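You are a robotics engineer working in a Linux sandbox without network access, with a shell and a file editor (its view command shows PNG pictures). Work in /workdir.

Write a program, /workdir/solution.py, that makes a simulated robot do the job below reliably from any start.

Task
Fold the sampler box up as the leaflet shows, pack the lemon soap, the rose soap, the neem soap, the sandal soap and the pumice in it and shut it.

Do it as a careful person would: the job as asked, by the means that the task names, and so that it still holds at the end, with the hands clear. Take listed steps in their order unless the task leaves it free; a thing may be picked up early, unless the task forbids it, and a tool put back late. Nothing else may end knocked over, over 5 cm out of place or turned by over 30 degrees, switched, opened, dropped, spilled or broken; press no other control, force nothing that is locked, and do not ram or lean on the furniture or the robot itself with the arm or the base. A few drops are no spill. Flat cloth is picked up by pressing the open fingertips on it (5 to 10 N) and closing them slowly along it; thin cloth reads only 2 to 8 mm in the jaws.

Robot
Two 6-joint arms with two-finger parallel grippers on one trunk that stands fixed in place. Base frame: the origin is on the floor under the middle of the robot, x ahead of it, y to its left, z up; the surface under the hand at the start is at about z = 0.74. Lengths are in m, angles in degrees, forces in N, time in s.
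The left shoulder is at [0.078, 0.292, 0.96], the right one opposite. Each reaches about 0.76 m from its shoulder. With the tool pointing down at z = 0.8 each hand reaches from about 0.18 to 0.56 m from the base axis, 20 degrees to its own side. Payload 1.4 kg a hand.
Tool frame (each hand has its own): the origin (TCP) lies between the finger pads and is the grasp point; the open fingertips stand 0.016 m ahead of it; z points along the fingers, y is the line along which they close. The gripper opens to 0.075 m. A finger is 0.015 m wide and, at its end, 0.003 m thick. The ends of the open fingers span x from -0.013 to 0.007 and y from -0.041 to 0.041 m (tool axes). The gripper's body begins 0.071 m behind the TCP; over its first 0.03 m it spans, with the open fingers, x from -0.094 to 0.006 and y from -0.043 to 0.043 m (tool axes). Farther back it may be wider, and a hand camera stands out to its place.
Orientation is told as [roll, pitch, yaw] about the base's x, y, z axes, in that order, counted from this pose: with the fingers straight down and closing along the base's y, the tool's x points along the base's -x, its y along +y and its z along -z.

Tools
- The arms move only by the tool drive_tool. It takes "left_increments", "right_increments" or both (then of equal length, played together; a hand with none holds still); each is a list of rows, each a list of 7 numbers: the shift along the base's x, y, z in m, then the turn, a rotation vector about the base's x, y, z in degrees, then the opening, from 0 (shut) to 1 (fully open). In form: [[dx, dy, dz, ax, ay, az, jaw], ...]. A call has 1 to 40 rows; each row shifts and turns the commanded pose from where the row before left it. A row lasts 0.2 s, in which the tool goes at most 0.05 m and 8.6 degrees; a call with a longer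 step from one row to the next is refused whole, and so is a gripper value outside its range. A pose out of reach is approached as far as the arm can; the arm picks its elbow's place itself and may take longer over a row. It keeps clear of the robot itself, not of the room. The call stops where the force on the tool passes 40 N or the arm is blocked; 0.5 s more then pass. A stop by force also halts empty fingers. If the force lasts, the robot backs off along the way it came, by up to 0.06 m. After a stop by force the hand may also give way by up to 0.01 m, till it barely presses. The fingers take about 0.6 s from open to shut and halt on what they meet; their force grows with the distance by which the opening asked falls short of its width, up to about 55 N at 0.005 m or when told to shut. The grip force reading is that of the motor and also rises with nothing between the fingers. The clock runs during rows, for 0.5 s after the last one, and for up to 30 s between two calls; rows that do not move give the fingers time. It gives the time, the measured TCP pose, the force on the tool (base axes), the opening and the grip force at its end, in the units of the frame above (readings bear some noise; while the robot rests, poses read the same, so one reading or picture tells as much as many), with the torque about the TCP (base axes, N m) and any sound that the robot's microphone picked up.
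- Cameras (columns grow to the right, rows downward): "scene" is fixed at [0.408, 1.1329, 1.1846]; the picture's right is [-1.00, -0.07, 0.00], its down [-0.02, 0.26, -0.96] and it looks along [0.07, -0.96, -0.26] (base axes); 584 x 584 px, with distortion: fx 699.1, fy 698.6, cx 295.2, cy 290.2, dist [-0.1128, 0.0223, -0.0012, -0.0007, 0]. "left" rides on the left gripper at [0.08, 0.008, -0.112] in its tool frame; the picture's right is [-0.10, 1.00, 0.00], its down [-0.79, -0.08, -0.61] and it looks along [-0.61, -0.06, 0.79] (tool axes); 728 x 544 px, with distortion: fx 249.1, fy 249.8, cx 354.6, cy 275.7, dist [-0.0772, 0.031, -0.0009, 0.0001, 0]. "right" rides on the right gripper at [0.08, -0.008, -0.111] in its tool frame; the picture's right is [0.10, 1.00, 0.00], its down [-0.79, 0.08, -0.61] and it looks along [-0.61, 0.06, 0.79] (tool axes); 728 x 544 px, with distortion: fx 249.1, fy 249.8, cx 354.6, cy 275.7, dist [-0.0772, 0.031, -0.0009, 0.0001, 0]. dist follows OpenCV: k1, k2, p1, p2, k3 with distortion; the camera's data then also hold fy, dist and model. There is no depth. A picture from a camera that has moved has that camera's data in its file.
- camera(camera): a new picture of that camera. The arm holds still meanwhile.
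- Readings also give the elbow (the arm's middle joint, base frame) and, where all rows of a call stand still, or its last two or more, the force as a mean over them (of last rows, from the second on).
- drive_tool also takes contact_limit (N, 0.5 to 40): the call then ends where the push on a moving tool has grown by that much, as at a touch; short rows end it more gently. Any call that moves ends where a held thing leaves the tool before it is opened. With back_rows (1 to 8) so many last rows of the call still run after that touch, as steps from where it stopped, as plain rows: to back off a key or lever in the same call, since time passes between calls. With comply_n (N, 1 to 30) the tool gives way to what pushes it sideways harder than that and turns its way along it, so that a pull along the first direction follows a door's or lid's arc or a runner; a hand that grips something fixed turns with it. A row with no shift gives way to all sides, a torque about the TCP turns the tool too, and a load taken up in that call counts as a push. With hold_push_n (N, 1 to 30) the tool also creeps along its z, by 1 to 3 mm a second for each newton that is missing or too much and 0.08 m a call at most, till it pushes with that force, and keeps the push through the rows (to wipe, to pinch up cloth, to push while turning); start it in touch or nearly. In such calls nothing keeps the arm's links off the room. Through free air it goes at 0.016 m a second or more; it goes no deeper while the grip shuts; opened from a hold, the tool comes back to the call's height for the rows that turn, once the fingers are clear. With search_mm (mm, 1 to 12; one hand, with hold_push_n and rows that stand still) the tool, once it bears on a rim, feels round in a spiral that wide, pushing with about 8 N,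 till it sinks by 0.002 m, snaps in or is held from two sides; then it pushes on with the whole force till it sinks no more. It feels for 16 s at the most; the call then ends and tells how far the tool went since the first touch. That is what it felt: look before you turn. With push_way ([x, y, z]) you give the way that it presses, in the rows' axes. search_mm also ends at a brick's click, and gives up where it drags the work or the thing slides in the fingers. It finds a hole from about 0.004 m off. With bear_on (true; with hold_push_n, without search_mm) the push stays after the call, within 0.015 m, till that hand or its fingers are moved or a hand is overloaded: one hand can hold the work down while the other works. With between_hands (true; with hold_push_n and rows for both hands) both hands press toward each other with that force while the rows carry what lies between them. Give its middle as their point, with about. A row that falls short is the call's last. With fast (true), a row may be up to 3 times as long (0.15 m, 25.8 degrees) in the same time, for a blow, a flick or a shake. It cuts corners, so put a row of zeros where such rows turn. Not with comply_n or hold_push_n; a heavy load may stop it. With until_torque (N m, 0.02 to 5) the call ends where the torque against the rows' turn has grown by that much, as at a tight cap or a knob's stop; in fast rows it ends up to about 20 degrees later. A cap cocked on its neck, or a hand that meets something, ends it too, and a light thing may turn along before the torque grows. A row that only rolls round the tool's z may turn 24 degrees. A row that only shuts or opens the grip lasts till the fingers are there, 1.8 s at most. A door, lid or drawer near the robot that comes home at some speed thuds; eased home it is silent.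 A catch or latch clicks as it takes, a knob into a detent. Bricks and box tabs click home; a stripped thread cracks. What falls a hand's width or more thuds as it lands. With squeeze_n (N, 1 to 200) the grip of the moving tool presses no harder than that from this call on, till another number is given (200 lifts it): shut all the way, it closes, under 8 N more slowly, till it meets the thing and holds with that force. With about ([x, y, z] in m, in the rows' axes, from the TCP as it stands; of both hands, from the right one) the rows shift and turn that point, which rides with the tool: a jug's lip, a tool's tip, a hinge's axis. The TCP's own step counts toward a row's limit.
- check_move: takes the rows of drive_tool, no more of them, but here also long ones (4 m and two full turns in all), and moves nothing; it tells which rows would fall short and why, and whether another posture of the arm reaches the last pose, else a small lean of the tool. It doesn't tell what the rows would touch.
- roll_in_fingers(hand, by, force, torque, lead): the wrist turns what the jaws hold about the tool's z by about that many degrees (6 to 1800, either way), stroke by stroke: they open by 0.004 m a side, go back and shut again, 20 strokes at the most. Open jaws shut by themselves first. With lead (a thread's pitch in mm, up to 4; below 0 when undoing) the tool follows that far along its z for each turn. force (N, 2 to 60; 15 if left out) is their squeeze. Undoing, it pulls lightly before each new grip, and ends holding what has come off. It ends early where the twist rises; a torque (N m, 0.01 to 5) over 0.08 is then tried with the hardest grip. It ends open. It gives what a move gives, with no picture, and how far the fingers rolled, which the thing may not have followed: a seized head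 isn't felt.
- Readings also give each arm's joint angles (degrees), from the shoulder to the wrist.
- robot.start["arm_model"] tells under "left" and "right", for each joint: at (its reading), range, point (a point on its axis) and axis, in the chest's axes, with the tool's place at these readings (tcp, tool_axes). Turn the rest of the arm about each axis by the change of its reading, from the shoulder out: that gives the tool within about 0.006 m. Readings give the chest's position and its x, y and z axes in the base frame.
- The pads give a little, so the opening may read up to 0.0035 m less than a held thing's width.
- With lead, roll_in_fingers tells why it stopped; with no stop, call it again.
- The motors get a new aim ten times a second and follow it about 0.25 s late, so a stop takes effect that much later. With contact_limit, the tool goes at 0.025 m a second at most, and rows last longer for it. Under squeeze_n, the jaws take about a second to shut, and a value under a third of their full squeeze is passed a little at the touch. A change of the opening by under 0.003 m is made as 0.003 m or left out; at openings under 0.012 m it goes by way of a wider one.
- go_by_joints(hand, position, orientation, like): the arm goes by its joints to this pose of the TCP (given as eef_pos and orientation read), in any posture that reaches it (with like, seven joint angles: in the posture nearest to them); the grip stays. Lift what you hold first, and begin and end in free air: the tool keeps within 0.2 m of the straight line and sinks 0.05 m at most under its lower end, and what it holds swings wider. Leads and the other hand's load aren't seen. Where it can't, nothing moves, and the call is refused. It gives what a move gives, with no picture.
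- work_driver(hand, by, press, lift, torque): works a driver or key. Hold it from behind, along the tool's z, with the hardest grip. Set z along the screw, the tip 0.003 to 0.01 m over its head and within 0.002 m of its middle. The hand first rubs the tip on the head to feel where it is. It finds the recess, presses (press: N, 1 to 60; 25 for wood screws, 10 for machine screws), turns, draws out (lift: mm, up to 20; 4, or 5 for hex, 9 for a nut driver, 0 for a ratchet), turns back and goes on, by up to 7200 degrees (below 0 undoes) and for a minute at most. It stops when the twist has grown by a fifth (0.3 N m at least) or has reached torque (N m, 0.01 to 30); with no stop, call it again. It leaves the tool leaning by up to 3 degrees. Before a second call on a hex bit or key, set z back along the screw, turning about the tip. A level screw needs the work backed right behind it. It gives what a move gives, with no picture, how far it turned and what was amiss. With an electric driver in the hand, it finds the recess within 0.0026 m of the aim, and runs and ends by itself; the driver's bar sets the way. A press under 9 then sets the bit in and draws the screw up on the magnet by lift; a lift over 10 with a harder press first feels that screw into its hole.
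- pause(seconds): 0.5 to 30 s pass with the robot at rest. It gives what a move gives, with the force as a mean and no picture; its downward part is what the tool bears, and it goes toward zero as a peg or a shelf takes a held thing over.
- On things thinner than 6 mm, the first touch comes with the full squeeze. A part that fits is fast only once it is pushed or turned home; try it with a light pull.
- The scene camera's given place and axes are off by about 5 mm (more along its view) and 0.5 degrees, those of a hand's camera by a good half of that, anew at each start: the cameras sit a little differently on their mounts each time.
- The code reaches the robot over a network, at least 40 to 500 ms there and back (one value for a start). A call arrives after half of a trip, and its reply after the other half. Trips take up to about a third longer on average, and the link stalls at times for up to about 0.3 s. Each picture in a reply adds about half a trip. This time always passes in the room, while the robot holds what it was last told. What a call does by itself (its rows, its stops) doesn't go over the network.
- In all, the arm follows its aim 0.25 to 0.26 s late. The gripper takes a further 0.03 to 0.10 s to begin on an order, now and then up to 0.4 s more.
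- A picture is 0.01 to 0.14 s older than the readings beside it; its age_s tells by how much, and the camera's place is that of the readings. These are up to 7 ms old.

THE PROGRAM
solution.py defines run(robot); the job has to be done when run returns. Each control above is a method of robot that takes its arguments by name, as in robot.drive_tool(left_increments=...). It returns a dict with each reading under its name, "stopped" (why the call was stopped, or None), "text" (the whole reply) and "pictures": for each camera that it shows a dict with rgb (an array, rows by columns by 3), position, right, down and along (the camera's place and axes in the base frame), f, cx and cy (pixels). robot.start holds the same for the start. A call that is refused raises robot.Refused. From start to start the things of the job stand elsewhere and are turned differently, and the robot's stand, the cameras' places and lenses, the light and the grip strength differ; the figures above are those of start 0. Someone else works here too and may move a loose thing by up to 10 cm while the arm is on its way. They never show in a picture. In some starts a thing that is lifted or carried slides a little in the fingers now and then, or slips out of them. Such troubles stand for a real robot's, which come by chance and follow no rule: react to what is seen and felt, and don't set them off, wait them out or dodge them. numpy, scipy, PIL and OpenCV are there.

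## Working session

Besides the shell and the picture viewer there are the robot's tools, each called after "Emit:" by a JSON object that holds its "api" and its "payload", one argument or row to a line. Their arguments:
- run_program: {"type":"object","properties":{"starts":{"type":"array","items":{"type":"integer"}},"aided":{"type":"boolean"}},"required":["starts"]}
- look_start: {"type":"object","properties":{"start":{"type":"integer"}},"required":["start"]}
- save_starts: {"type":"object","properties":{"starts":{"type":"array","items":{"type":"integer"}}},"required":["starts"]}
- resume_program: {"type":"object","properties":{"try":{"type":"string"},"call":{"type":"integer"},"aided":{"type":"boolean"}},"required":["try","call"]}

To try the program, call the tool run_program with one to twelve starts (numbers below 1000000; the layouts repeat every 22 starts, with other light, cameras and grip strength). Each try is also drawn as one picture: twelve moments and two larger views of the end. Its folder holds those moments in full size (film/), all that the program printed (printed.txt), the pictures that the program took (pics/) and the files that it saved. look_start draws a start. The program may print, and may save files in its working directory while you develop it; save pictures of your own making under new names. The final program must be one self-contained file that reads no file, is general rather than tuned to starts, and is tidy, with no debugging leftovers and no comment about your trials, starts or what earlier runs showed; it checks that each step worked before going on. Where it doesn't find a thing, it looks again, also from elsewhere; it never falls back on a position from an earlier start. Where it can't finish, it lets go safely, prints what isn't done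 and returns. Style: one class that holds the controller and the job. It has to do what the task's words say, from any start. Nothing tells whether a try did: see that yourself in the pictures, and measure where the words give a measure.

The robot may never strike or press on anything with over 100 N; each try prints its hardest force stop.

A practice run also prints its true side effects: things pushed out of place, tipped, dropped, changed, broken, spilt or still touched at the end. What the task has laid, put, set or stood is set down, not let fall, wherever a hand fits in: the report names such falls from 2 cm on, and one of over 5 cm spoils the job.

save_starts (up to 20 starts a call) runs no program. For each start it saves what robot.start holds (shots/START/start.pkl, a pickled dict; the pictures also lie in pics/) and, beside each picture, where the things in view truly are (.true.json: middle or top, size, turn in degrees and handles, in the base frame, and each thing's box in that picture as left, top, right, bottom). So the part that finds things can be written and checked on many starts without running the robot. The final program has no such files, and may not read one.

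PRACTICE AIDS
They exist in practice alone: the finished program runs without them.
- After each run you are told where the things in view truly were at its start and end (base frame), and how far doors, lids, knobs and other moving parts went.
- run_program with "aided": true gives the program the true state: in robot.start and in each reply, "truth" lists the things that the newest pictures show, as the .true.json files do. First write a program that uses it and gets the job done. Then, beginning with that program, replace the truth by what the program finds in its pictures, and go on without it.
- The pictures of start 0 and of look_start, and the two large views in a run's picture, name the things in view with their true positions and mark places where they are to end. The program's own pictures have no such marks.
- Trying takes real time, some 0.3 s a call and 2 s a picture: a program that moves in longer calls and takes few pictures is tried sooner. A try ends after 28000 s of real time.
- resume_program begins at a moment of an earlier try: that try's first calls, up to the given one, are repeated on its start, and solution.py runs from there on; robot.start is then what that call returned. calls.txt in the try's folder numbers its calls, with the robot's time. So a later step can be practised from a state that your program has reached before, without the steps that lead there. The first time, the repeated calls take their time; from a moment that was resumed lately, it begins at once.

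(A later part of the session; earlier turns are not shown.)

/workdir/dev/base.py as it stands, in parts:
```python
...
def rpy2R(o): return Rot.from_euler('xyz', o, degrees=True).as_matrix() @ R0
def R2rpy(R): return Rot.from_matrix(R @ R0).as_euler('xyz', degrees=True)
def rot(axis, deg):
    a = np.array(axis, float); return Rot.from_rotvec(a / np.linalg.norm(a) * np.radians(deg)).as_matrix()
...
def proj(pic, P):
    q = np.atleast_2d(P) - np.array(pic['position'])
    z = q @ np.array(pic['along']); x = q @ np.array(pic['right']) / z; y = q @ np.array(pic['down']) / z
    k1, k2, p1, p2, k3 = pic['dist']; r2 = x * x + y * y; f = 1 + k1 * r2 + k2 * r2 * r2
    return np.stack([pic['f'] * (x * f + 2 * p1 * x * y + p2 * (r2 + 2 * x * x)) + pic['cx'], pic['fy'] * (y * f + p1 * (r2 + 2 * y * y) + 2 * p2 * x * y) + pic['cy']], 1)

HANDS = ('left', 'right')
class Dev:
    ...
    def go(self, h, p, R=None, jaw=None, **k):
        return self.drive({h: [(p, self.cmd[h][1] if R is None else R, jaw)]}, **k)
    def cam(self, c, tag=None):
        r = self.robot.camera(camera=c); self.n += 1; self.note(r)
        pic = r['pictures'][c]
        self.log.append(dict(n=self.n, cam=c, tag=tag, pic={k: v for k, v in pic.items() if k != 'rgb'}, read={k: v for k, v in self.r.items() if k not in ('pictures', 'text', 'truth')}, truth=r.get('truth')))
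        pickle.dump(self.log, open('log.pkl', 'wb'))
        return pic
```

View /workdir/v/a.png

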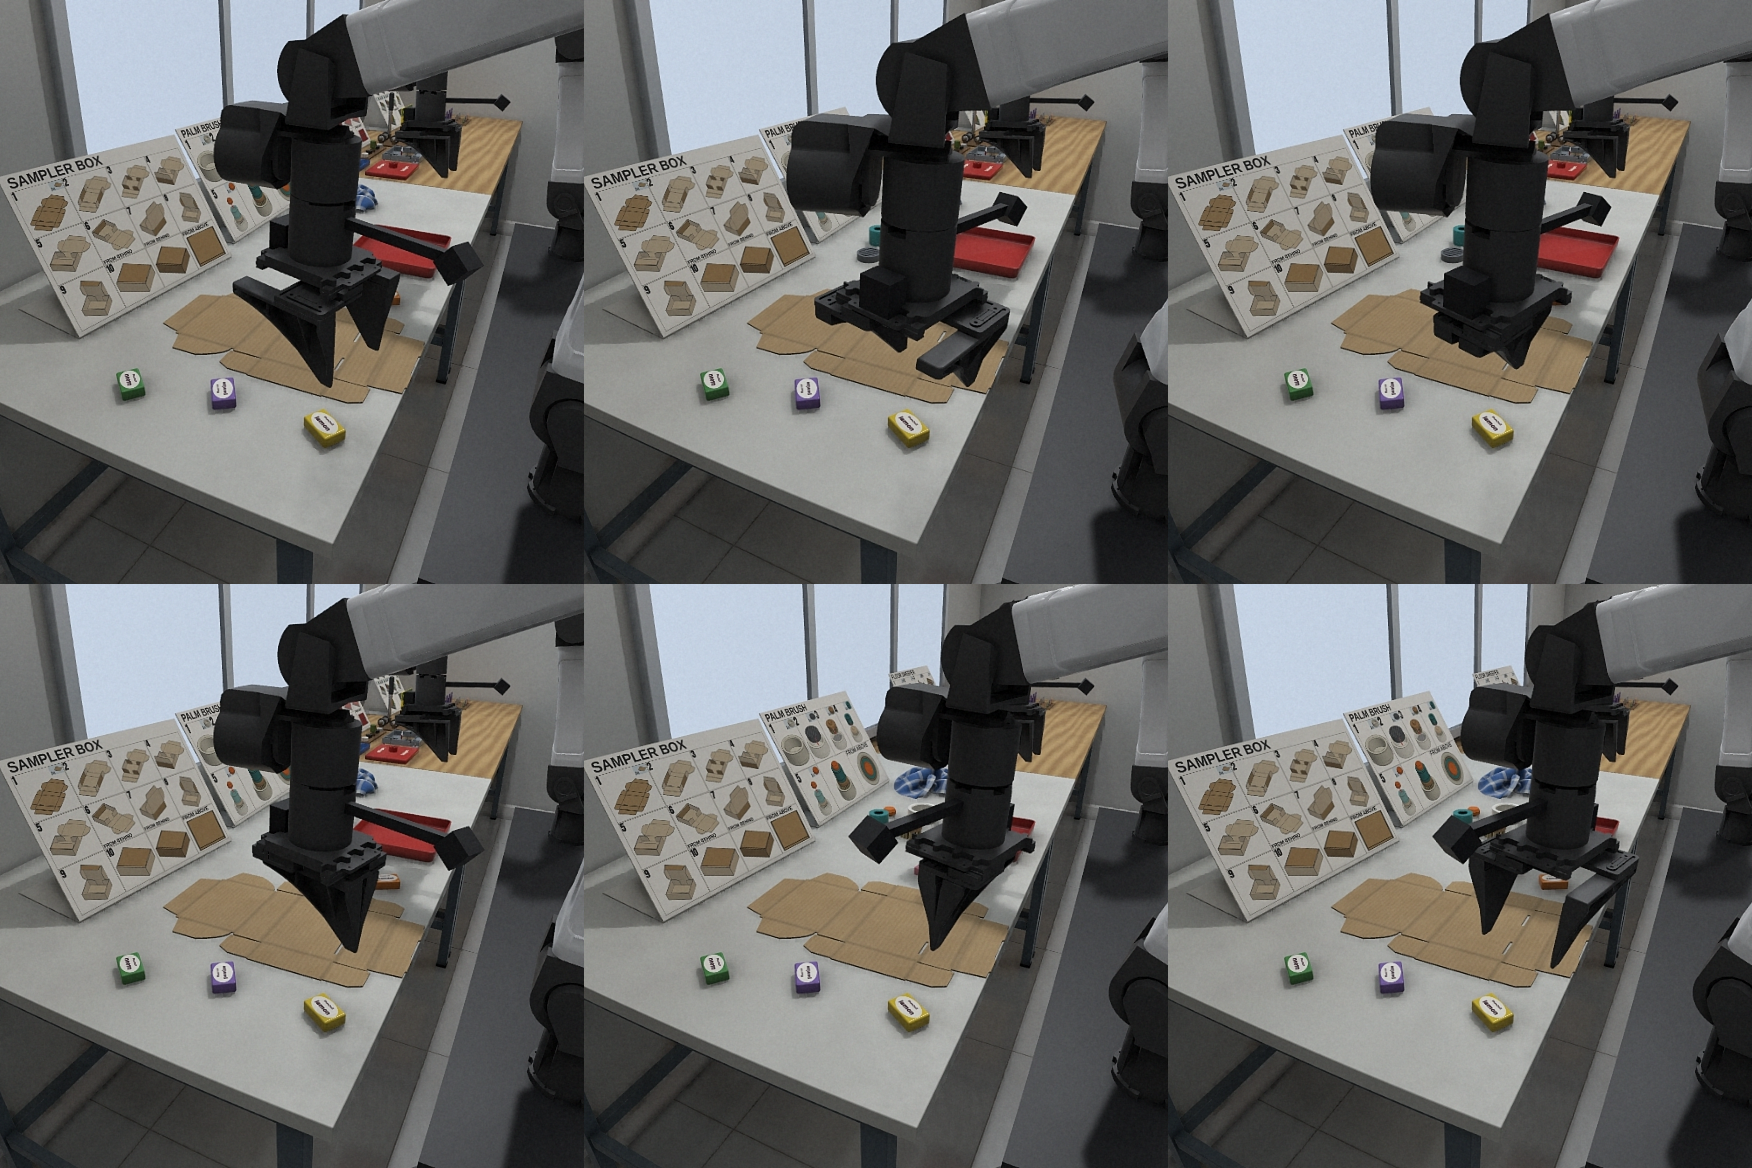

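```bash
cd /workdir; python3 - <<'E'
exec(open('/workdir/dev/base.py').read())
for i in [0,1,5,12]:
    s=pickle.load(open(f'/workdir/shots/{i}/start.pkl','rb'))
    for h in HANDS:
        m=s['arm_model'][h]; P=np.array(m['point']); A=np.array(m['axis']); q=np.array(m['at'])
        sg=1 if h=='left' else -1
        hd=np.radians(-sg*q[0]); e=np.array([np.cos(hd),np.sin(hd),0]); n=np.array([-np.sin(hd),np.cos(hd),0])
        T=np.array(m['tool_axes']).T
        loc=lambda v: np.array([v@e,v@n,v[2]])
        r=lambda v,a: rot([0,1,0],-a)@loc(v)
        print(h,q, 'sh',loc(P[1]-P[0]),'up',r(P[3]-P[1],q[1]),'fore',r(P[4]-P[3],q[1]+q[3]),'w',r(P[5]-P[4],q[1]+q[3]+q[4]),'a5',r(A[5],q[1]+q[3]+q[4]),'p6',r(P[6]-P[4],q[1]+q[3]+q[4]),'tcp',T.T@(np.array(m['tcp'])-P[6]),'a6',T.T@A[6])
E
```

```text
left [24.67  5.13  0.   91.16 83.78 90.17 24.52] sh [ 0.02   -0.      0.0409] up [-0.0001  0.      0.264 ] fore [-0.06   0.     0.245] w [-0.0395  0.      0.074 ] a5 [-1. -0. -0.] p6 [0.     0.0001 0.1093] tcp [ 0.044 -0.     0.131] a6 [-0. -0. -1.]
right [34.87 22.56  0.   83.81 73.23 90.09 34.7 ] sh [0.02   0.0001 0.0409] up [-0.    -0.     0.264] fore [-0.06   -0.      0.2449] w [-0.0396 -0.      0.074 ] a5 [ 1. -0.  0.] p6 [-0.     -0.0001  0.1093] tcp [ 0.044  -0.      0.1309] a6 [-0.     -0.      1.0001]
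left [-34.16  24.76   0.    80.99  73.83  90.45 -34.09] sh [ 0.02   -0.0001  0.0409] up [0.    0.    0.264] fore [-0.06  -0.     0.245] w [-0.0395  0.      0.0741] a5 [-1.     -0.0001  0.0001] p6 [-0.      0.0003  0.1093] tcp [ 0.044 -0.     0.131] a6 [-0.0001  0.     -0.9999]
right [32.29 18.11  0.   89.88 71.81 89.69 32.19] sh [0.02   0.     0.0409] up [-0.0001  0.      0.264 ] fore [-0.06  -0.     0.245] w [-0.0395  0.0001  0.0739] a5 [ 1.     -0.0001  0.    ] p6 [-0.      0.0002  0.1093] tcp [0.044 0.    0.131] a6 [-0. -0.  1.]
left [32.19 17.88  0.   90.25 71.69 90.11 32.02] sh [ 0.02   -0.0001  0.0409] up [ 0.    -0.     0.264] fore [-0.06    0.0001  0.245 ] w [-0.0395 -0.      0.074 ] a5 [-1.      0.      0.0001] p6 [0.     0.0001 0.1093] tcp [ 0.044  -0.      0.1309] a6 [ 0. -0. -1.]
right [16.96 24.86  0.   80.59 74.4  89.79 16.83] sh [0.02   0.0001 0.0409] up [ 0.     -0.0001  0.264 ] fore [-0.06    0.0001  0.2449] w [-0.0395  0.      0.074 ] a5 [ 1.     -0.0001 -0.    ] p6 [-0.0001  0.0001  0.1093] tcp [ 0.0441 -0.0001  0.1309] a6 [-0. -0.  1.]
left [-34.02   4.63   0.   100.94  74.16  90.34 -33.78] sh [ 0.02   -0.      0.0409] up [-0.0001  0.      0.264 ] fore [-0.0601  0.      0.245 ] w [-0.0395  0.      0.074 ] a5 [-1.  0.  0.] p6 [0.     0.0002 0.1093] tcp [0.044 0.    0.131] a6 [ 0.      0.     -1.0001]
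right [-32.66   4.77   0.    94.84  80.12  90.43 -32.66] sh [0.0201 0.     0.0409] up [-0.0001 -0.      0.264 ] fore [-0.06    0.      0.2451] w [-0.0395 -0.      0.074 ] a5 [ 1.     -0.0001 -0.    ] p6 [ 0.0001 -0.0003  0.1093] tcp [ 0.044  -0.      0.1309] a6 [0.     0.     1.0001]
```

```bash
cd /workdir; cat > dev/kin.py <<'E'
import numpy as np, math
def Rx(a): c, s = math.cos(math.radians(a)), math.sin(math.radians(a)); return np.array([[1, 0, 0], [0, c, -s], [0, s, c]])
def Ry(a): c, s = math.cos(math.radians(a)), math.sin(math.radians(a)); return np.array([[c, 0, s], [0, 1, 0], [-s, 0, c]])
def Rz(a): c, s = math.cos(math.radians(a)), math.sin(math.radians(a)); return np.array([[c, -s, 0], [s, c, 0], [0, 0, 1]])
SG = {'left': 1, 'right': -1}
LO = np.array([-148, -88, 2, -88, 2, -118.]); HI = np.array([173, 118, 175, 88, 178, 118.])
TIP = np.array([0.044, 0, 0.1663])
def fk(h, q, full=False):
    sg = SG[h]; R1 = Rz(-sg * q[0]); sh = np.array([0.06, 0.3 * sg, 0.96]) + R1 @ [0.02, 0, 0]
    R2 = R1 @ Ry(q[1]); el = sh + R2 @ [0, 0, 0.264]
    R3 = R2 @ Ry(q[2]); wr = el + R3 @ [-0.06, 0, 0.245]
    R4 = R3 @ Ry(q[3]); w5 = wr + R4 @ [0, 0, 0.074]
    R5 = R4 @ Rx(-sg * (q[4] - 90)); R6 = R5 @ Rz(-sg * q[5])
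    if full: return w5 + R6 @ TIP, R6, [sh, el, wr, w5], [R1, R2, R3, R4, R5]
    return w5 + R6 @ TIP, R6
def ik(h, p, R):
    """joint angles and margin (degrees to the nearest limit; negative when out of reach)"""
    sg = SG[h]; w = np.asarray(p) - R @ TIP - [0.06, 0.3 * sg, 0.96]
    psi = math.degrees(math.atan2(w[1], w[0])); M = Rz(-psi) @ R
    b = -math.degrees(math.asin(max(-1, min(1, M[1, 2])))); phi = math.degrees(math.atan2(M[0, 2], M[2, 2])) % 360
    N = (Ry(phi) @ Rx(b)).T @ M; c = math.degrees(math.atan2(N[1, 0], N[0, 0]))
    r = math.hypot(w[0], w[1]) - 0.02 - 0.074 * math.sin(math.radians(phi)); z = w[2] - 0.074 * math.cos(math.radians(phi))
    L1, L2, off = 0.264, math.hypot(0.06, 0.245), math.degrees(math.atan2(0.06, 0.245))
    k = (r * r + z * z - L1 * L1 - L2 * L2) / (2 * L1 * L2)
    e = math.acos(max(-1, min(1, k)))
    q2 = math.degrees(math.atan2(r, z) - math.atan2(L2 * math.sin(e), L1 + L2 * math.cos(e))); q3 = math.degrees(e) + off
    q = np.array([-sg * psi, q2, q3, phi - q2 - q3, 90 - sg * b, -sg * c])
    m = min((q - LO).min(), (HI - q).min(), math.degrees(e) - 15 if k < 1 else -15 - 300 * (k - 1))
    return q, m
def q6(r, h): return np.delete(np.array(r[h + '_joint angles']), 2)
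E
python3 - <<'E'
exec(open('/workdir/dev/base.py').read()); exec(open('/workdir/dev/kin.py').read())
L=pickle.load(open('/workdir/runs/005_start22/log.pkl','rb'))
e=[]
for l in L:
    for h in HANDS:
        r=l['read']; q=q6(r,h); p,R=fk(h,q)
        qq,m=ik(h,r[h+'_eef_pos'],rpy2R(r[h+'_orientation']))
        e.append(np.r_[(p-r[h+'_eef_pos'])*1000,R2rpy(R)-r[h+'_orientation'],qq-q])
print(np.abs(e).max(0))
print(L[0]['pic'])
E
cat > dev/e2.py <<'E'
def run(robot):
    D = Dev(robot); import sys; sys.stdout = open('log.txt', 'w', buffering=1)
    D.go('right', [0.3, -0.35, 0.98], rpy2R([0, 0, 0]))
    c = np.array(robot.start['pictures']['scene']['position']); al = np.array(robot.start['pictures']['scene']['along'])
    P = c + al * 0.36 + np.array([0.03, 0, -0.02]); v = (P - c) / np.linalg.norm(P - c)
    z = np.array([0, 0, -1.]); z -= v * (z @ v); z /= np.linalg.norm(z)
    Rb = np.stack([np.cross(-v, z), -v, z], 1)
    for jaw, a in [(0, 0), (0, 90), (1, 90), (0, -90), (1, -90), (1, 0)]:
        R = Rb @ Rz(a); p = P + 0.04 * z
        print(ik('left', p, R))
        if ik('left', p, R)[1] < 2: continue
        D.go('left', p, R, jaw); robot.pause(seconds=1); D.cam('scene', 'grip'); D.cam('left')
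E
cat dev/base.py dev/kin.py dev/e2.py > solution.py
```

```text
[0.812  0.4199 0.6283 0.1297 0.1229 0.1    0.0832 0.1516 0.3054 0.2055 0.0891 0.1779]
{'position': array([0.1508, 0.6787, 1.2185]), 'right': array([-0.9035, -0.4285,  0.    ]), 'down': array([-0.1943,  0.4097, -0.8913]), 'along': array([ 0.3819, -0.8053, -0.4534]), 'f': 521.2, 'cx': 295.2, 'cy': 290.2, 'fy': 520.8, 'dist': array([-0.1128,  0.0223, -0.0012, -0.0007,  0.    ]), 'model': 'radial', 'age_s': 0.053}
```

Emit:
{"api": "run_program", "payload": {
  "starts": [22]
}}

```text
start 22: the program ran to its end; ended at 2 s after 1 calls; force stops 0; side effects: none; picture: runs/006_start22/film.png
truly, at the start (base frame, m): sampler box middle [0.43, -0.001, 0.741], turned -89.0 degrees; lemon soap middle [0.334, 0.196, 0.749], turned 147.0 degrees; sampler box inside top [0.432, -0.001, 0.743], turned -89.0 degrees; rose soap middle [0.461, -0.212, 0.749], turned -100.0 degrees; neem soap middle [0.627, 0.235, 0.749], turned 140.0 degrees; sandal soap middle [0.368, -0.192, 0.749], turned -151.0 degrees; pumice middle [0.493, 0.192, 0.749], turned -55.0 degrees; sampler box right front ear middle [0.34, -0.108, 0.741], turned to -0.0 degrees (shut 90.0, open 0.0); sampler box left front ear middle [0.339, 0.104, 0.741], turned to -0.0 degrees (shut 90.0, open 0.0); sampler box left side middle [0.429, 0.105, 0.741], turned to -0.0 degrees (shut 90.0, open 0.0); sampler box right side middle [0.431, -0.107, 0.741], turned to -0.0 degrees (shut 90.0, open 0.0); sampler box wall top middle [0.313, -0.002, 0.741], turned to -0.0 degrees (shut 90.0, open 0.0); sampler box inner wall middle [0.285, -0.002, 0.741], turned to -0.0 degrees (shut 90.0, open 0.0); sampler box front wall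 middle [0.341, -0.002, 0.741], turned to -0.0 degrees (shut 90.0, open 0.0); sampler box left back ear middle [0.518, 0.106, 0.741], turned to 0.0 degrees (shut 90.0, open 0.0); sampler box right back ear middle [0.52, -0.106, 0.741], turned to 0.0 degrees (shut 90.0, open 0.0)
truly, at the end (base frame, m): sampler box middle [0.43, -0.001, 0.741], turned -89.0 degrees; lemon soap middle [0.334, 0.196, 0.749], turned 147.0 degrees; sampler box inside top [0.432, -0.001, 0.743], turned -89.0 degrees; rose soap middle [0.461, -0.212, 0.749], turned -100.0 degrees; neem soap middle [0.627, 0.235, 0.749], turned 140.0 degrees; sandal soap middle [0.368, -0.192, 0.749], turned -151.0 degrees; pumice middle [0.493, 0.192, 0.749], turned -55.0 degrees; sampler box left front ear middle [0.339, 0.104, 0.741], turned to -0.0 degrees (shut 90.0, open 0.0); sampler box left side middle [0.429, 0.105, 0.741], turned to -0.0 degrees (shut 90.0, open 0.0); sampler box front wall middle [0.341, -0.002, 0.741], turned to -0.0 degrees (shut 90.0, open 0.0); red tray middle [0.402, -0.43, 0.754], turned -90.0 degrees; sampler box left back ear middle [0.518, 0.106, 0.741], turned to 0.0 degrees (shut 90.0, open 0.0); sampler box wall top middle [0.313, -0.002, 0.741], turned to -0.0 degrees (shut 90.0, open 0.0); sampler box inner wall middle [0.285, -0.002, 0.741], turned to -0.0 degrees (shut 90.0, open 0.0); sampler box back wall middle [0.519, 0.0, 0.741], turned to -0.0 degrees (shut 90.0, open 0.0); sampler box left lid wing middle [0.605, 0.096, 0.741], turned to 0.0 degrees (shut 90.0, open 0.0)
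truly, parts that move: sampler box right front ear turns from 90 (shut) to 0 (open) degrees: -0 at the start, -0 to -0 on the way, -0 at the end; sampler box left front ear turns from 90 (shut) to 0 (open) degrees: -0 at the start, -0 to -0 on the way, -0 at the end; sampler box left side turns from 90 (shut) to 0 (open) degrees: -0 at the start, -0 to -0 on the way, -0 at the end; sampler box right side turns from 90 (shut) to 0 (open) degrees: -0 at the start, -0 to -0 on the way, -0 at the end; sampler box wall top turns from 90 (shut) to 0 (open) degrees: -0 at the start, -0 to -0 on the way, -0 at the end; sampler box inner wall turns from 90 (shut) to 0 (open) degrees: -0 at the start, -0 to -0 on the way, -0 at the end; sampler box front wall turns from 90 (shut) to 0 (open) degrees: -0 at the start, -0 to -0 on the way, -0 at the end; sampler box left back ear turns from 90 (shut) to 0 (open) degrees: 0 at the start, 0 to 0 on the way, 0 at the end
```

```bash
cd /workdir; cat > dev/e2.py <<'E'
def run(robot):
    D = Dev(robot); import sys; sys.stdout = open('log.txt', 'w', buffering=1)
    c = np.array(robot.start['pictures']['scene']['position'])
    P = np.array([0.38, 0.55, 0.99]); v = (P - c) / np.linalg.norm(P - c)
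    z = np.array([0, 0, -1.]); z -= v * (z @ v); z /= np.linalg.norm(z)
    Rb = np.stack([np.cross(-v, z), -v, z], 1)
    for jaw, a in [(0, 0), (0, 90), (1, 90), (0, -80), (1, -80), (1, 0)]:
        R = Rb @ Rz(a); p = P + 0.04 * z + R @ [0.044, 0, 0] + [-0.06, 0, 0]
        print(ik('left', p, R))
        if ik('left', p, R)[1] < 1: continue
        D.go('left', p, R, jaw); robot.pause(seconds=1); D.cam('scene', 'grip'); D.cam('left')
E
python3 - <<'E'
exec(open('/workdir/dev/base.py').read()); exec(open('/workdir/dev/kin.py').read())
for i in [1,2,5,7]:
    s=pickle.load(open(f'/workdir/shots/{i}/start.pkl','rb')); pic=s['pictures']['scene']; c=pic['position']
    P = np.array([0.38, 0.55, 0.99]); v = (P - c) / np.linalg.norm(P - c)
    z = np.array([0, 0, -1.]); z -= v * (z @ v); z /= np.linalg.norm(z)
    Rb = np.stack([np.cross(-v, z), -v, z], 1)
    for a in [0,90,-80]:
        R = Rb @ Rz(a); p = P + 0.04 * z + R @ [0.044, 0, 0] + [-0.06, 0, 0]
        print(i,pic['f'],ik('left', p, R),proj(pic,p))
E
cat dev/base.py dev/kin.py dev/e2.py > solution.py
```

```text
1 551.2 (array([-41.6877,  14.4368,  95.5948,  63.0949,  96.2625, -47.8573]), np.float64(24.905128882913303)) [[503.1943 331.8184]]
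1 551.2 (array([ -41.6877,   14.4368,   95.5948,   63.0949,   96.2625, -137.8573]), np.float64(-19.857290506434396)) [[456.3558 335.3872]]
1 551.2 (array([-41.6877,  14.4368,  95.5948,  63.0949,  96.2625,  32.1427]), np.float64(24.90512888291333)) [[451.1858 326.1332]]
2 400.3 (array([-42.7056,  12.3235,  98.4341,  59.4845,  93.346 , -71.253 ]), np.float64(28.51545211178278)) [[505.8958 334.7899]]
2 400.3 (array([ -42.7056,   12.3235,   98.4341,   59.4845,   93.346 , -161.253 ]), np.float64(-43.25299358863376)) [[462.934  337.2821]]
2 400.3 (array([-42.7056,  12.3235,  98.4341,  59.4845,  93.346 ,   8.747 ]), np.float64(28.515452111782793)) [[457.2863 327.9881]]
5 495.5 (array([-40.1566,  11.5849,  99.9204,  57.7373, 100.6782, -45.7173]), np.float64(30.262713815800282)) [[503.8206 368.0092]]
5 495.5 (array([ -40.1566,   11.5849,   99.9204,   57.7373,  100.6782, -135.7173]), np.float64(-17.71732442316963)) [[448.8172 376.9874]]
5 495.5 (array([-40.1566,  11.5849,  99.9204,  57.7373, 100.6782,  34.2827]), np.float64(30.262713815800282)) [[432.6623 358.9019]]
7 427.7 (array([-39.9225,  18.7962,  89.9968,  70.1916, 101.3578,  -5.1427]), np.float64(17.808396008559228)) [[260.6774 342.3996]]
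7 427.7 (array([-39.9225,  18.7962,  89.9968,  70.1916, 101.3578, -95.1427]), np.float64(17.808396008559285)) [[214.8826 358.7585]]
7 427.7 (array([-39.9225,  18.7962,  89.9968,  70.1916, 101.3578,  74.8573]), np.float64(17.808396008559242)) [[203.1807 341.8381]]
```

Emit:
{"api": "run_program", "payload": {
  "starts": [7],
  "aided": true
}}

```text
start 7: the program ran to its end; ended at 34 s after 24 calls; force stops 0; side effects: none; picture: runs/007_start7/film.png
truly, at the start (base frame, m): sampler box middle [0.395, -0.022, 0.741], turned -103.0 degrees; lemon soap middle [0.366, 0.201, 0.749], turned -100.0 degrees; sampler box inside top [0.397, -0.022, 0.743], turned -103.0 degrees; rose soap middle [0.594, -0.285, 0.749], turned -19.0 degrees; neem soap middle [0.275, 0.199, 0.749], turned -76.0 degrees; sandal soap middle [0.308, -0.264, 0.749], turned -116.0 degrees; pumice middle [0.59, 0.183, 0.749], turned -101.0 degrees; sampler box right front ear middle [0.283, -0.104, 0.741], turned to -0.0 degrees (shut 90.0, open 0.0); sampler box right side middle [0.371, -0.125, 0.741], turned to -0.0 degrees (shut 90.0, open 0.0); sampler box left front ear middle [0.332, 0.102, 0.741], turned to -0.0 degrees (shut 90.0, open 0.0); sampler box front wall middle [0.308, -0.001, 0.741], turned to -0.0 degrees (shut 90.0, open 0.0); sampler box left side middle [0.42, 0.082, 0.741], turned to -0.0 degrees (shut 90.0, open 0.0); sampler box wall top middle [0.281, 0.005, 0.741], turned to -0.0 degrees (shut 90.0, open 0.0); sampler box inner wall middle [0.254, 0.012, 0.741], turned to 0.0 degrees (shut 90.0, open 0.0); sampler box right back ear middle [0.457, -0.145, 0.741], turned to 0.0 degrees (shut 90.0, open 0.0); sampler box back wall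 middle [0.482, -0.042, 0.741], turned to -0.0 degrees (shut 90.0, open 0.0)
truly, at the end (base frame, m): sampler box middle [0.395, -0.022, 0.741], turned -103.0 degrees; lemon soap middle [0.366, 0.201, 0.749], turned -100.0 degrees; sampler box inside top [0.397, -0.022, 0.743], turned -103.0 degrees; neem soap middle [0.275, 0.199, 0.749], turned -76.0 degrees; sandal soap middle [0.308, -0.264, 0.749], turned -116.0 degrees; pumice middle [0.59, 0.183, 0.749], turned -101.0 degrees; sampler box right front ear middle [0.283, -0.104, 0.741], turned to -0.0 degrees (shut 90.0, open 0.0); sampler box right side middle [0.371, -0.125, 0.741], turned to -0.0 degrees (shut 90.0, open 0.0); sampler box front wall middle [0.308, -0.001, 0.741], turned to -0.0 degrees (shut 90.0, open 0.0); sampler box wall top middle [0.281, 0.005, 0.741], turned to -0.0 degrees (shut 90.0, open 0.0); sampler box inner wall middle [0.254, 0.012, 0.741], turned to 0.0 degrees (shut 90.0, open 0.0); sampler box right back ear middle [0.457, -0.145, 0.741], turned to 0.0 degrees (shut 90.0, open 0.0); sampler box back wall middle [0.482, -0.042, 0.741], turned to -0.0 degrees (shut 90.0, open 0.0); sampler box left front ear middle [0.332, 0.102, 0.741], turned to -0.0 degrees (shut 90.0, open 0.0); sampler box left side middle [0.42, 0.082, 0.741], turned to -0.0 degrees (shut 90.0, open 0.0); sampler box right lid wing middle [0.545, -0.155, 0.741], turned to 0.0 degrees (shut 90.0, open 0.0)
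truly, parts that move: sampler box right front ear turns from 90 (shut) to 0 (open) degrees: -0 at the start, -0 to -0 on the way, -0 at the end; sampler box right side turns from 90 (shut) to 0 (open) degrees: -0 at the start, -0 to -0 on the way, -0 at the end; sampler box left front ear turns from 90 (shut) to 0 (open) degrees: -0 at the start, -0 to -0 on the way, -0 at the end; sampler box front wall turns from 90 (shut) to 0 (open) degrees: -0 at the start, -0 to -0 on the way, -0 at the end; sampler box left side turns from 90 (shut) to 0 (open) degrees: -0 at the start, -0 to -0 on the way, -0 at the end; sampler box wall top turns from 90 (shut) to 0 (open) degrees: -0 at the start, -0 to -0 on the way, -0 at the end; sampler box inner wall turns from 90 (shut) to 0 (open) degrees: 0 at the start, 0 to 0 on the way, 0 at the end; sampler box right back ear turns from 90 (shut) to 0 (open) degrees: 0 at the start, 0 to 0 on the way, 0 at the end
```

```bash
cd /workdir; cat > /tmp/a.py <<'E'
exec(open('/workdir/dev/base.py').read()); exec(open('/workdir/dev/kin.py').read())
import glob
d=sorted(glob.glob('/workdir/runs/*_start7'))[-1]
L=[l for l in pickle.load(open(d+'/log.pkl','rb')) if l['cam']=='scene']
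fs=sorted(glob.glob(d+'/pics/*_scene.png'))[1:]
out=[]
for k,(l,f) in enumerate(zip(L,fs)):
    if k in (3,4): continue
    im=cv2.imread(f); p=np.array(l['read']['left_eef_pos']); R=rpy2R(l['read']['left_orientation'])
    # rectify on the tool's x-z plane or y-z plane, 4 px/mm
    side = k in (0,5)
    a=np.arange(-130,100,0.25)/1000 if side else np.arange(-115,115,0.25)/1000; b=np.arange(-140,30,0.25)/1000
    A,B=np.meshgrid(a,b)
    P=p+B.reshape(-1,1)*R[:,2]+A.reshape(-1,1)*(R[:,0] if side else R[:,1])
    uv=proj(l['pic'],P).reshape(A.shape+(2,)).astype(np.float32)
    o=cv2.remap(im,uv[...,0],uv[...,1],cv2.INTER_CUBIC); o=(255*(o/255.)**0.6).astype(np.uint8)
    for x in range(-120,100,20):
        c=int((x/1000-a[0])*4000); cv2.line(o,(c,0),(c,679),(0,0,255) if x==0 else (0,200,0),1); cv2.putText(o,str(x),(c+2,675),0,0.45,(0,255,255))
    for z in range(-120,30,20):
        c=int((z/1000-b[0])*4000); cv2.line(o,(0,c),(919,c),(0,0,255) if z==0 else (0,200,0),1); cv2.putText(o,str(z),(2,c-2),0,0.45,(0,255,255))
    out.append(o[:680,:920])
cv2.imwrite('/workdir/v/a.png',np.vstack([np.hstack(out[:2]),np.hstack(out[2:4])]))
E
python3 /tmp/a.py
```

```text
(no output)
```

View /workdir/v/a.png

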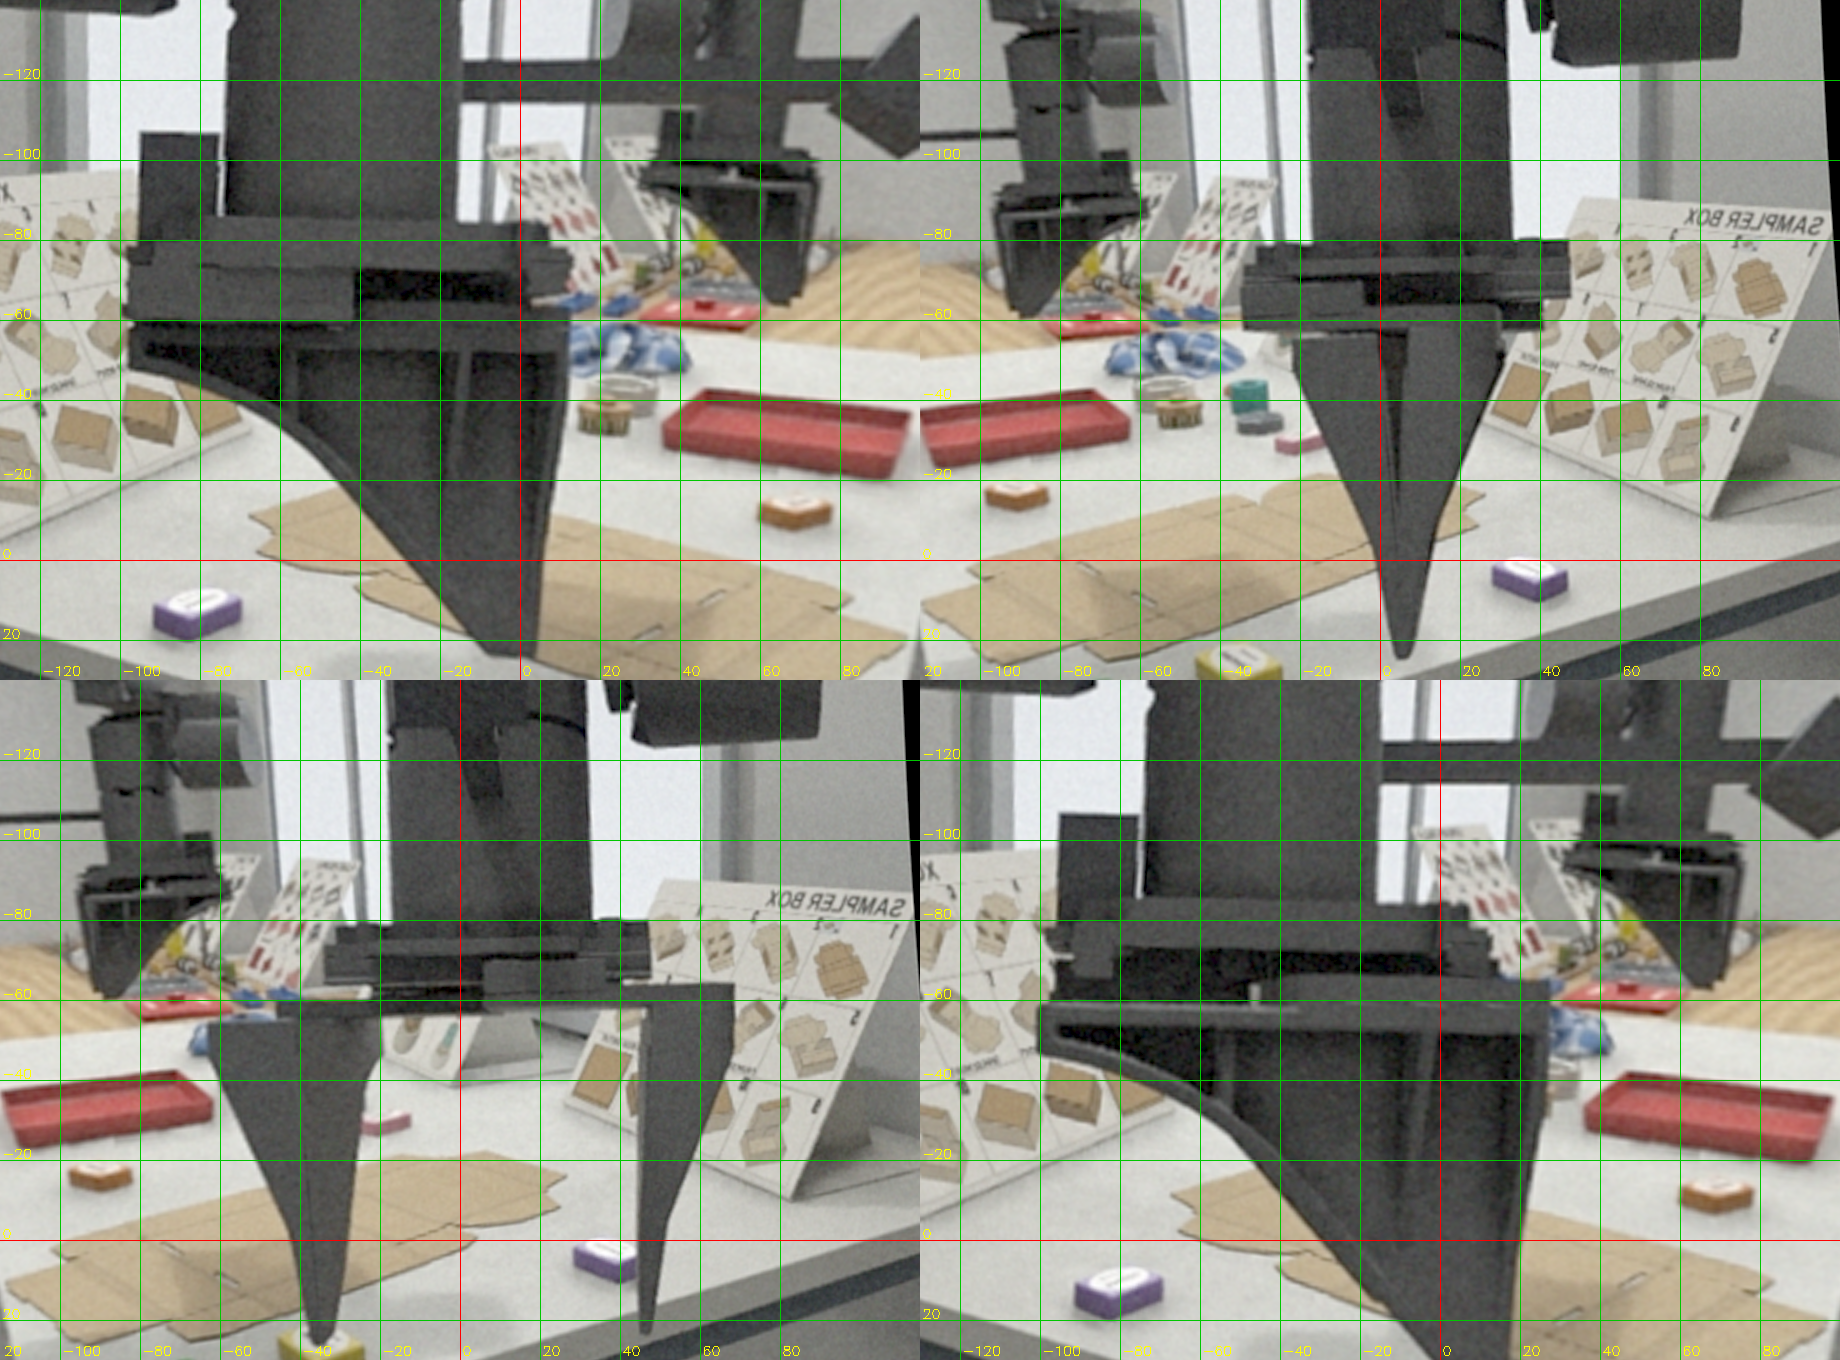

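```bash
cd /workdir
cat > /tmp/a.py <<'E'
exec(open('/workdir/dev/base.py').read()); exec(open('/workdir/dev/kin.py').read())
import glob
d='/workdir/runs/005_start22'
L={l['n']:l for l in pickle.load(open(d+'/log.pkl','rb'))}
out=[]
for n in [27,29,31,43,56,58]:
    l=L[n]; im=cv2.imread(f"{d}/pics/{n:03d}_{l['cam']}.png")
    a=np.arange(-190,290,0.5)/1000; b=np.arange(150,-150,-0.5)/1000
    A,B=np.meshgrid(a,b)
    P=np.array([0.43,-0.001,0.743])+np.stack([A.ravel(),B.ravel(),0*A.ravel()],1)@Rz(1).T
    uv=proj(l['pic'],P).reshape(A.shape+(2,)).astype(np.float32)
    o=cv2.remap(im,uv[...,0],uv[...,1],cv2.INTER_CUBIC)
    out.append(o)
cv2.imwrite('/workdir/v/a.png',np.vstack([np.hstack(out[i:i+2]) for i in (0,2,4)]))
E
python3 /tmp/a.py
```

```text
[ WARN:0@0.228] global loadsave.cpp:275 findDecoder imread_('/workdir/runs/005_start22/pics/027_left.png'): can't open/read file: check file path/integrity
[ WARN:0@0.311] global loadsave.cpp:275 findDecoder imread_('/workdir/runs/005_start22/pics/029_left.png'): can't open/read file: check file path/integrity
[ WARN:0@0.405] global loadsave.cpp:275 findDecoder imread_('/workdir/runs/005_start22/pics/043_left.png'): can't open/read file: check file path/integrity
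[ WARN:0@0.443] global loadsave.cpp:275 findDecoder imread_('/workdir/runs/005_start22/pics/056_right.png'): can't open/read file: check file path/integrity
[ WARN:0@0.478] global loadsave.cpp:275 findDecoder imread_('/workdir/runs/005_start22/pics/058_right.png'): can't open/read file: check file path/integrity
Traceback (most recent call last):
  File "/tmp/a.py", line 14, in <module>
    cv2.imwrite('/workdir/v/a.png',np.vstack([np.hstack(out[i:i+2]) for i in (0,2,4)]))
                                              ~~~~~~~~~^^^^^^^^^^^^
ValueError: all the input arrays must have same number of dimensions, but the array at index 0 has 3 dimension(s) and the array at index 1 has 2 dimension(s)
```

View /workdir/v/a.png

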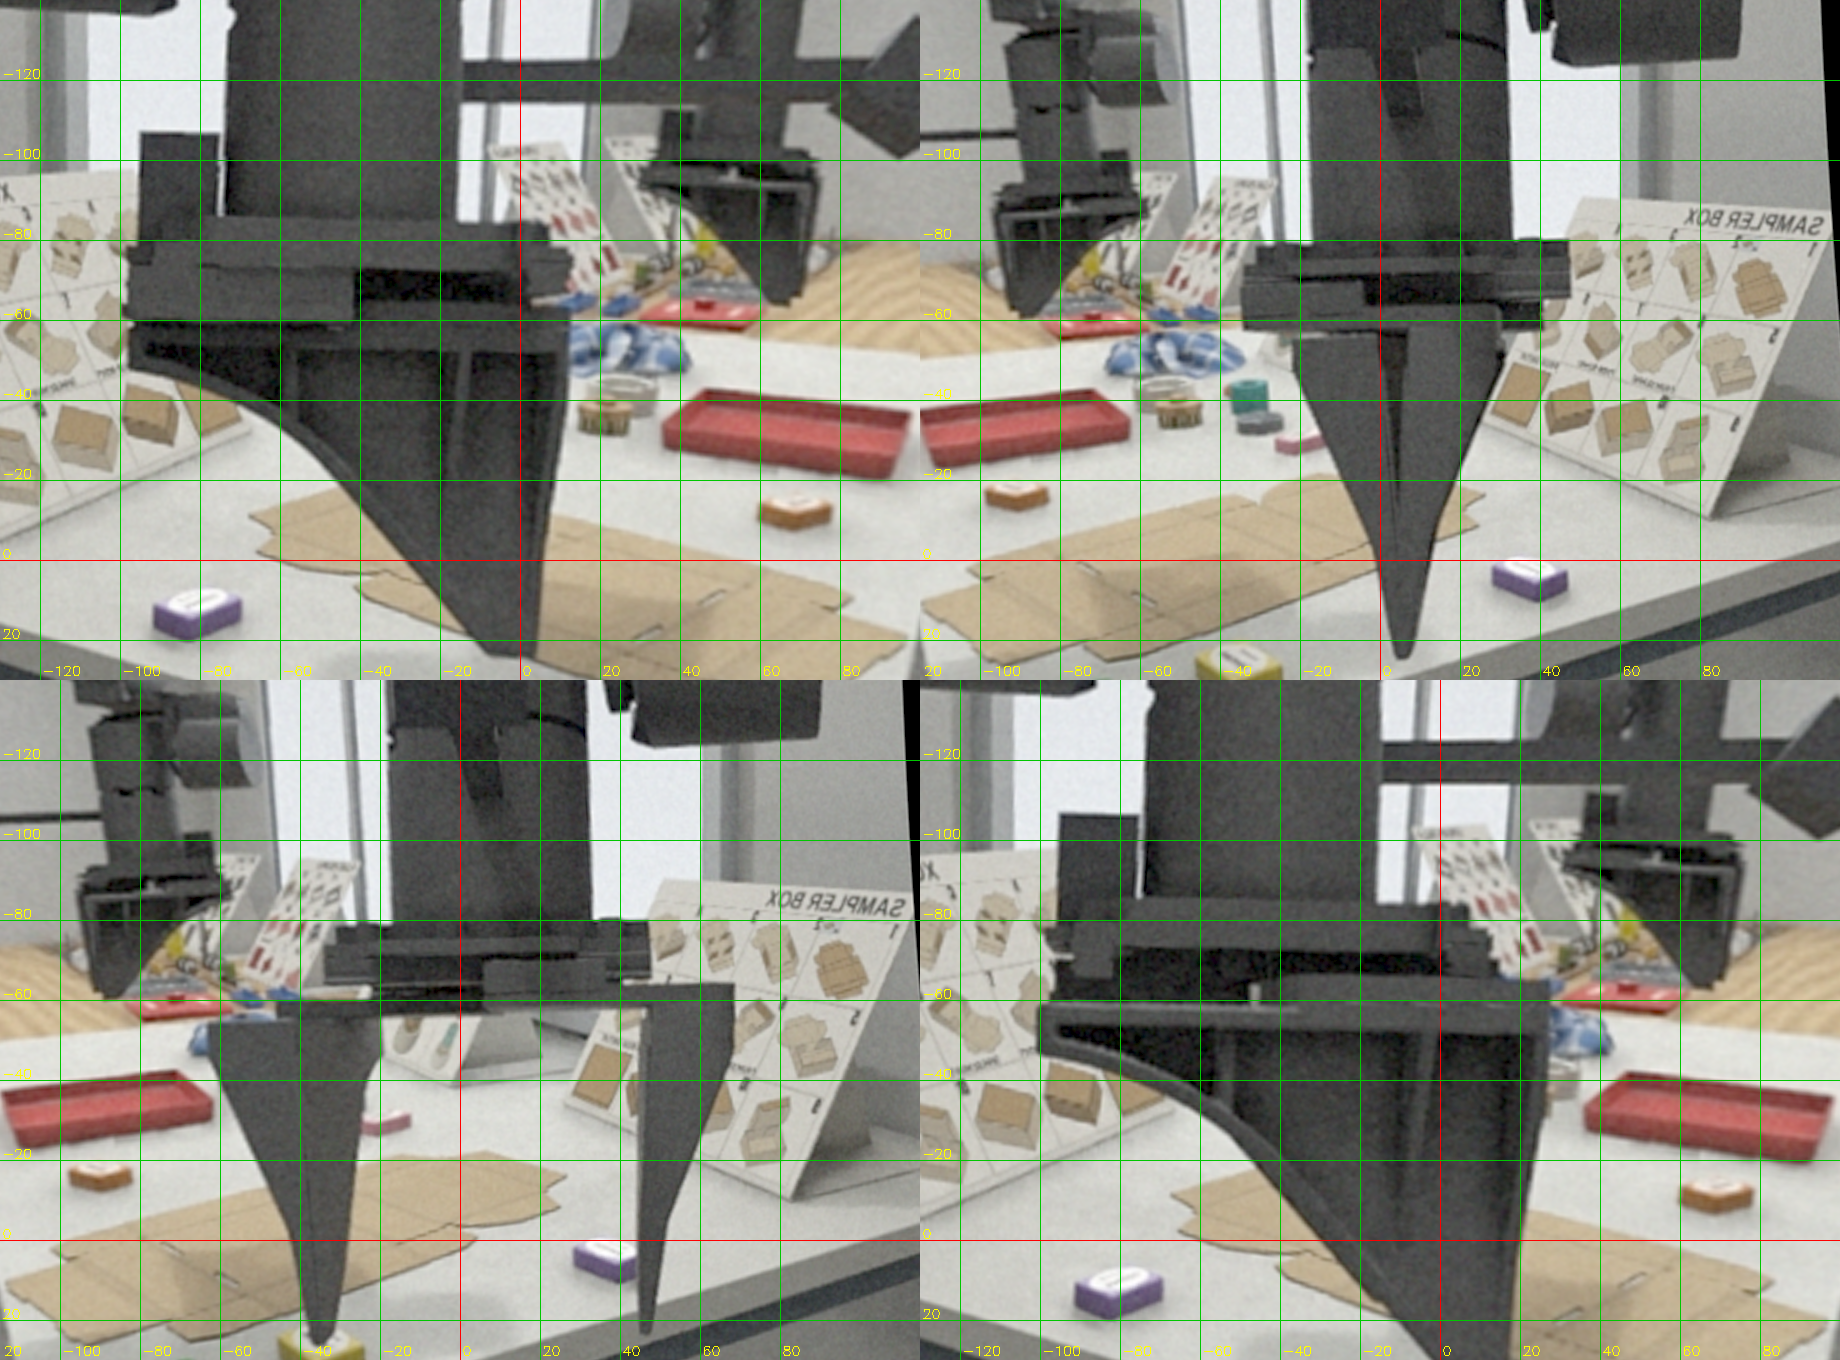

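```bash
cd /workdir; ls runs/005_start22/pics | grep png | tr '\n' ' '; df -h /workdir | tail -1; du -sh runs
python3 - <<'E'
s=open('/workdir/dev/base.py').read()
s=s.replace("        pickle.dump(self.log, open('log.pkl', 'wb'))","        pickle.dump(self.log, open('log.pkl', 'wb')); cv2.imwrite(f'c{self.n:03d}_{c}.jpg', pic['rgb'][..., ::-1], [cv2.IMWRITE_JPEG_QUALITY, 97])")
open('/workdir/dev/base.py','w').write(s)
E
```

```text
000_left.png 000_right.png 000_scene.png 003_scene.png 004_left.png 006_scene.png 007_left.png 009_scene.png 010_left.png 012_scene.png 013_left.png 015_scene.png 016_left.png 018_scene.png 019_left.png 021_left.png 024_left.png 026_left.png 028_left.png 031_left.png 033_left.png 035_left.png 038_left.png 040_left.png 042_left.png 045_left.png 047_left.png 050_left.png 052_left.png 055_left.png 059_right.png 061_right.png 063_right.png 065_right.png 068_right.png 070_right.png 073_right.png 075_right.png 077_right.png 080_right.png 082_right.png 085_right.png 087_right.png 090_right.png 092_right.png /dev/vda        252G  1.6G   80G   2% /
56M	runs
```

```bash
cd /workdir; cat > /tmp/a.py <<'E'
exec(open('/workdir/dev/base.py').read()); exec(open('/workdir/dev/kin.py').read())
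import glob
d='/workdir/runs/005_start22'
L=pickle.load(open(d+'/log.pkl','rb')); fs=sorted(glob.glob(d+'/pics/*.png'))[3:]
for l,f in zip(L,fs): cv2.imwrite(f"{d}/c{l['n']:03d}_{l['cam']}.jpg",cv2.imread(f),[cv2.IMWRITE_JPEG_QUALITY,98])
L={l['n']:l for l in L}
out=[]
for n in [27,29,43,58]:
    l=L[n]; im=cv2.imread(f"{d}/c{n:03d}_{l['cam']}.jpg")
    a=np.arange(-190,290,0.6)/1000; b=np.arange(150,-150,-0.6)/1000
    A,B=np.meshgrid(a,b)
    P=np.array([0.43,-0.001,0.743])+np.stack([A.ravel(),B.ravel(),0*A.ravel()],1)@Rz(1).T
    uv=proj(l['pic'],P).reshape(A.shape+(2,)).astype(np.float32)
    o=cv2.remap(im,uv[...,0],uv[...,1],cv2.INTER_CUBIC)
    out.append(o)
cv2.imwrite('/workdir/v/a.png',np.vstack([np.hstack(out[i:i+2]) for i in (0,2)]))
E
python3 /tmp/a.py
```

```text
(no output)
```

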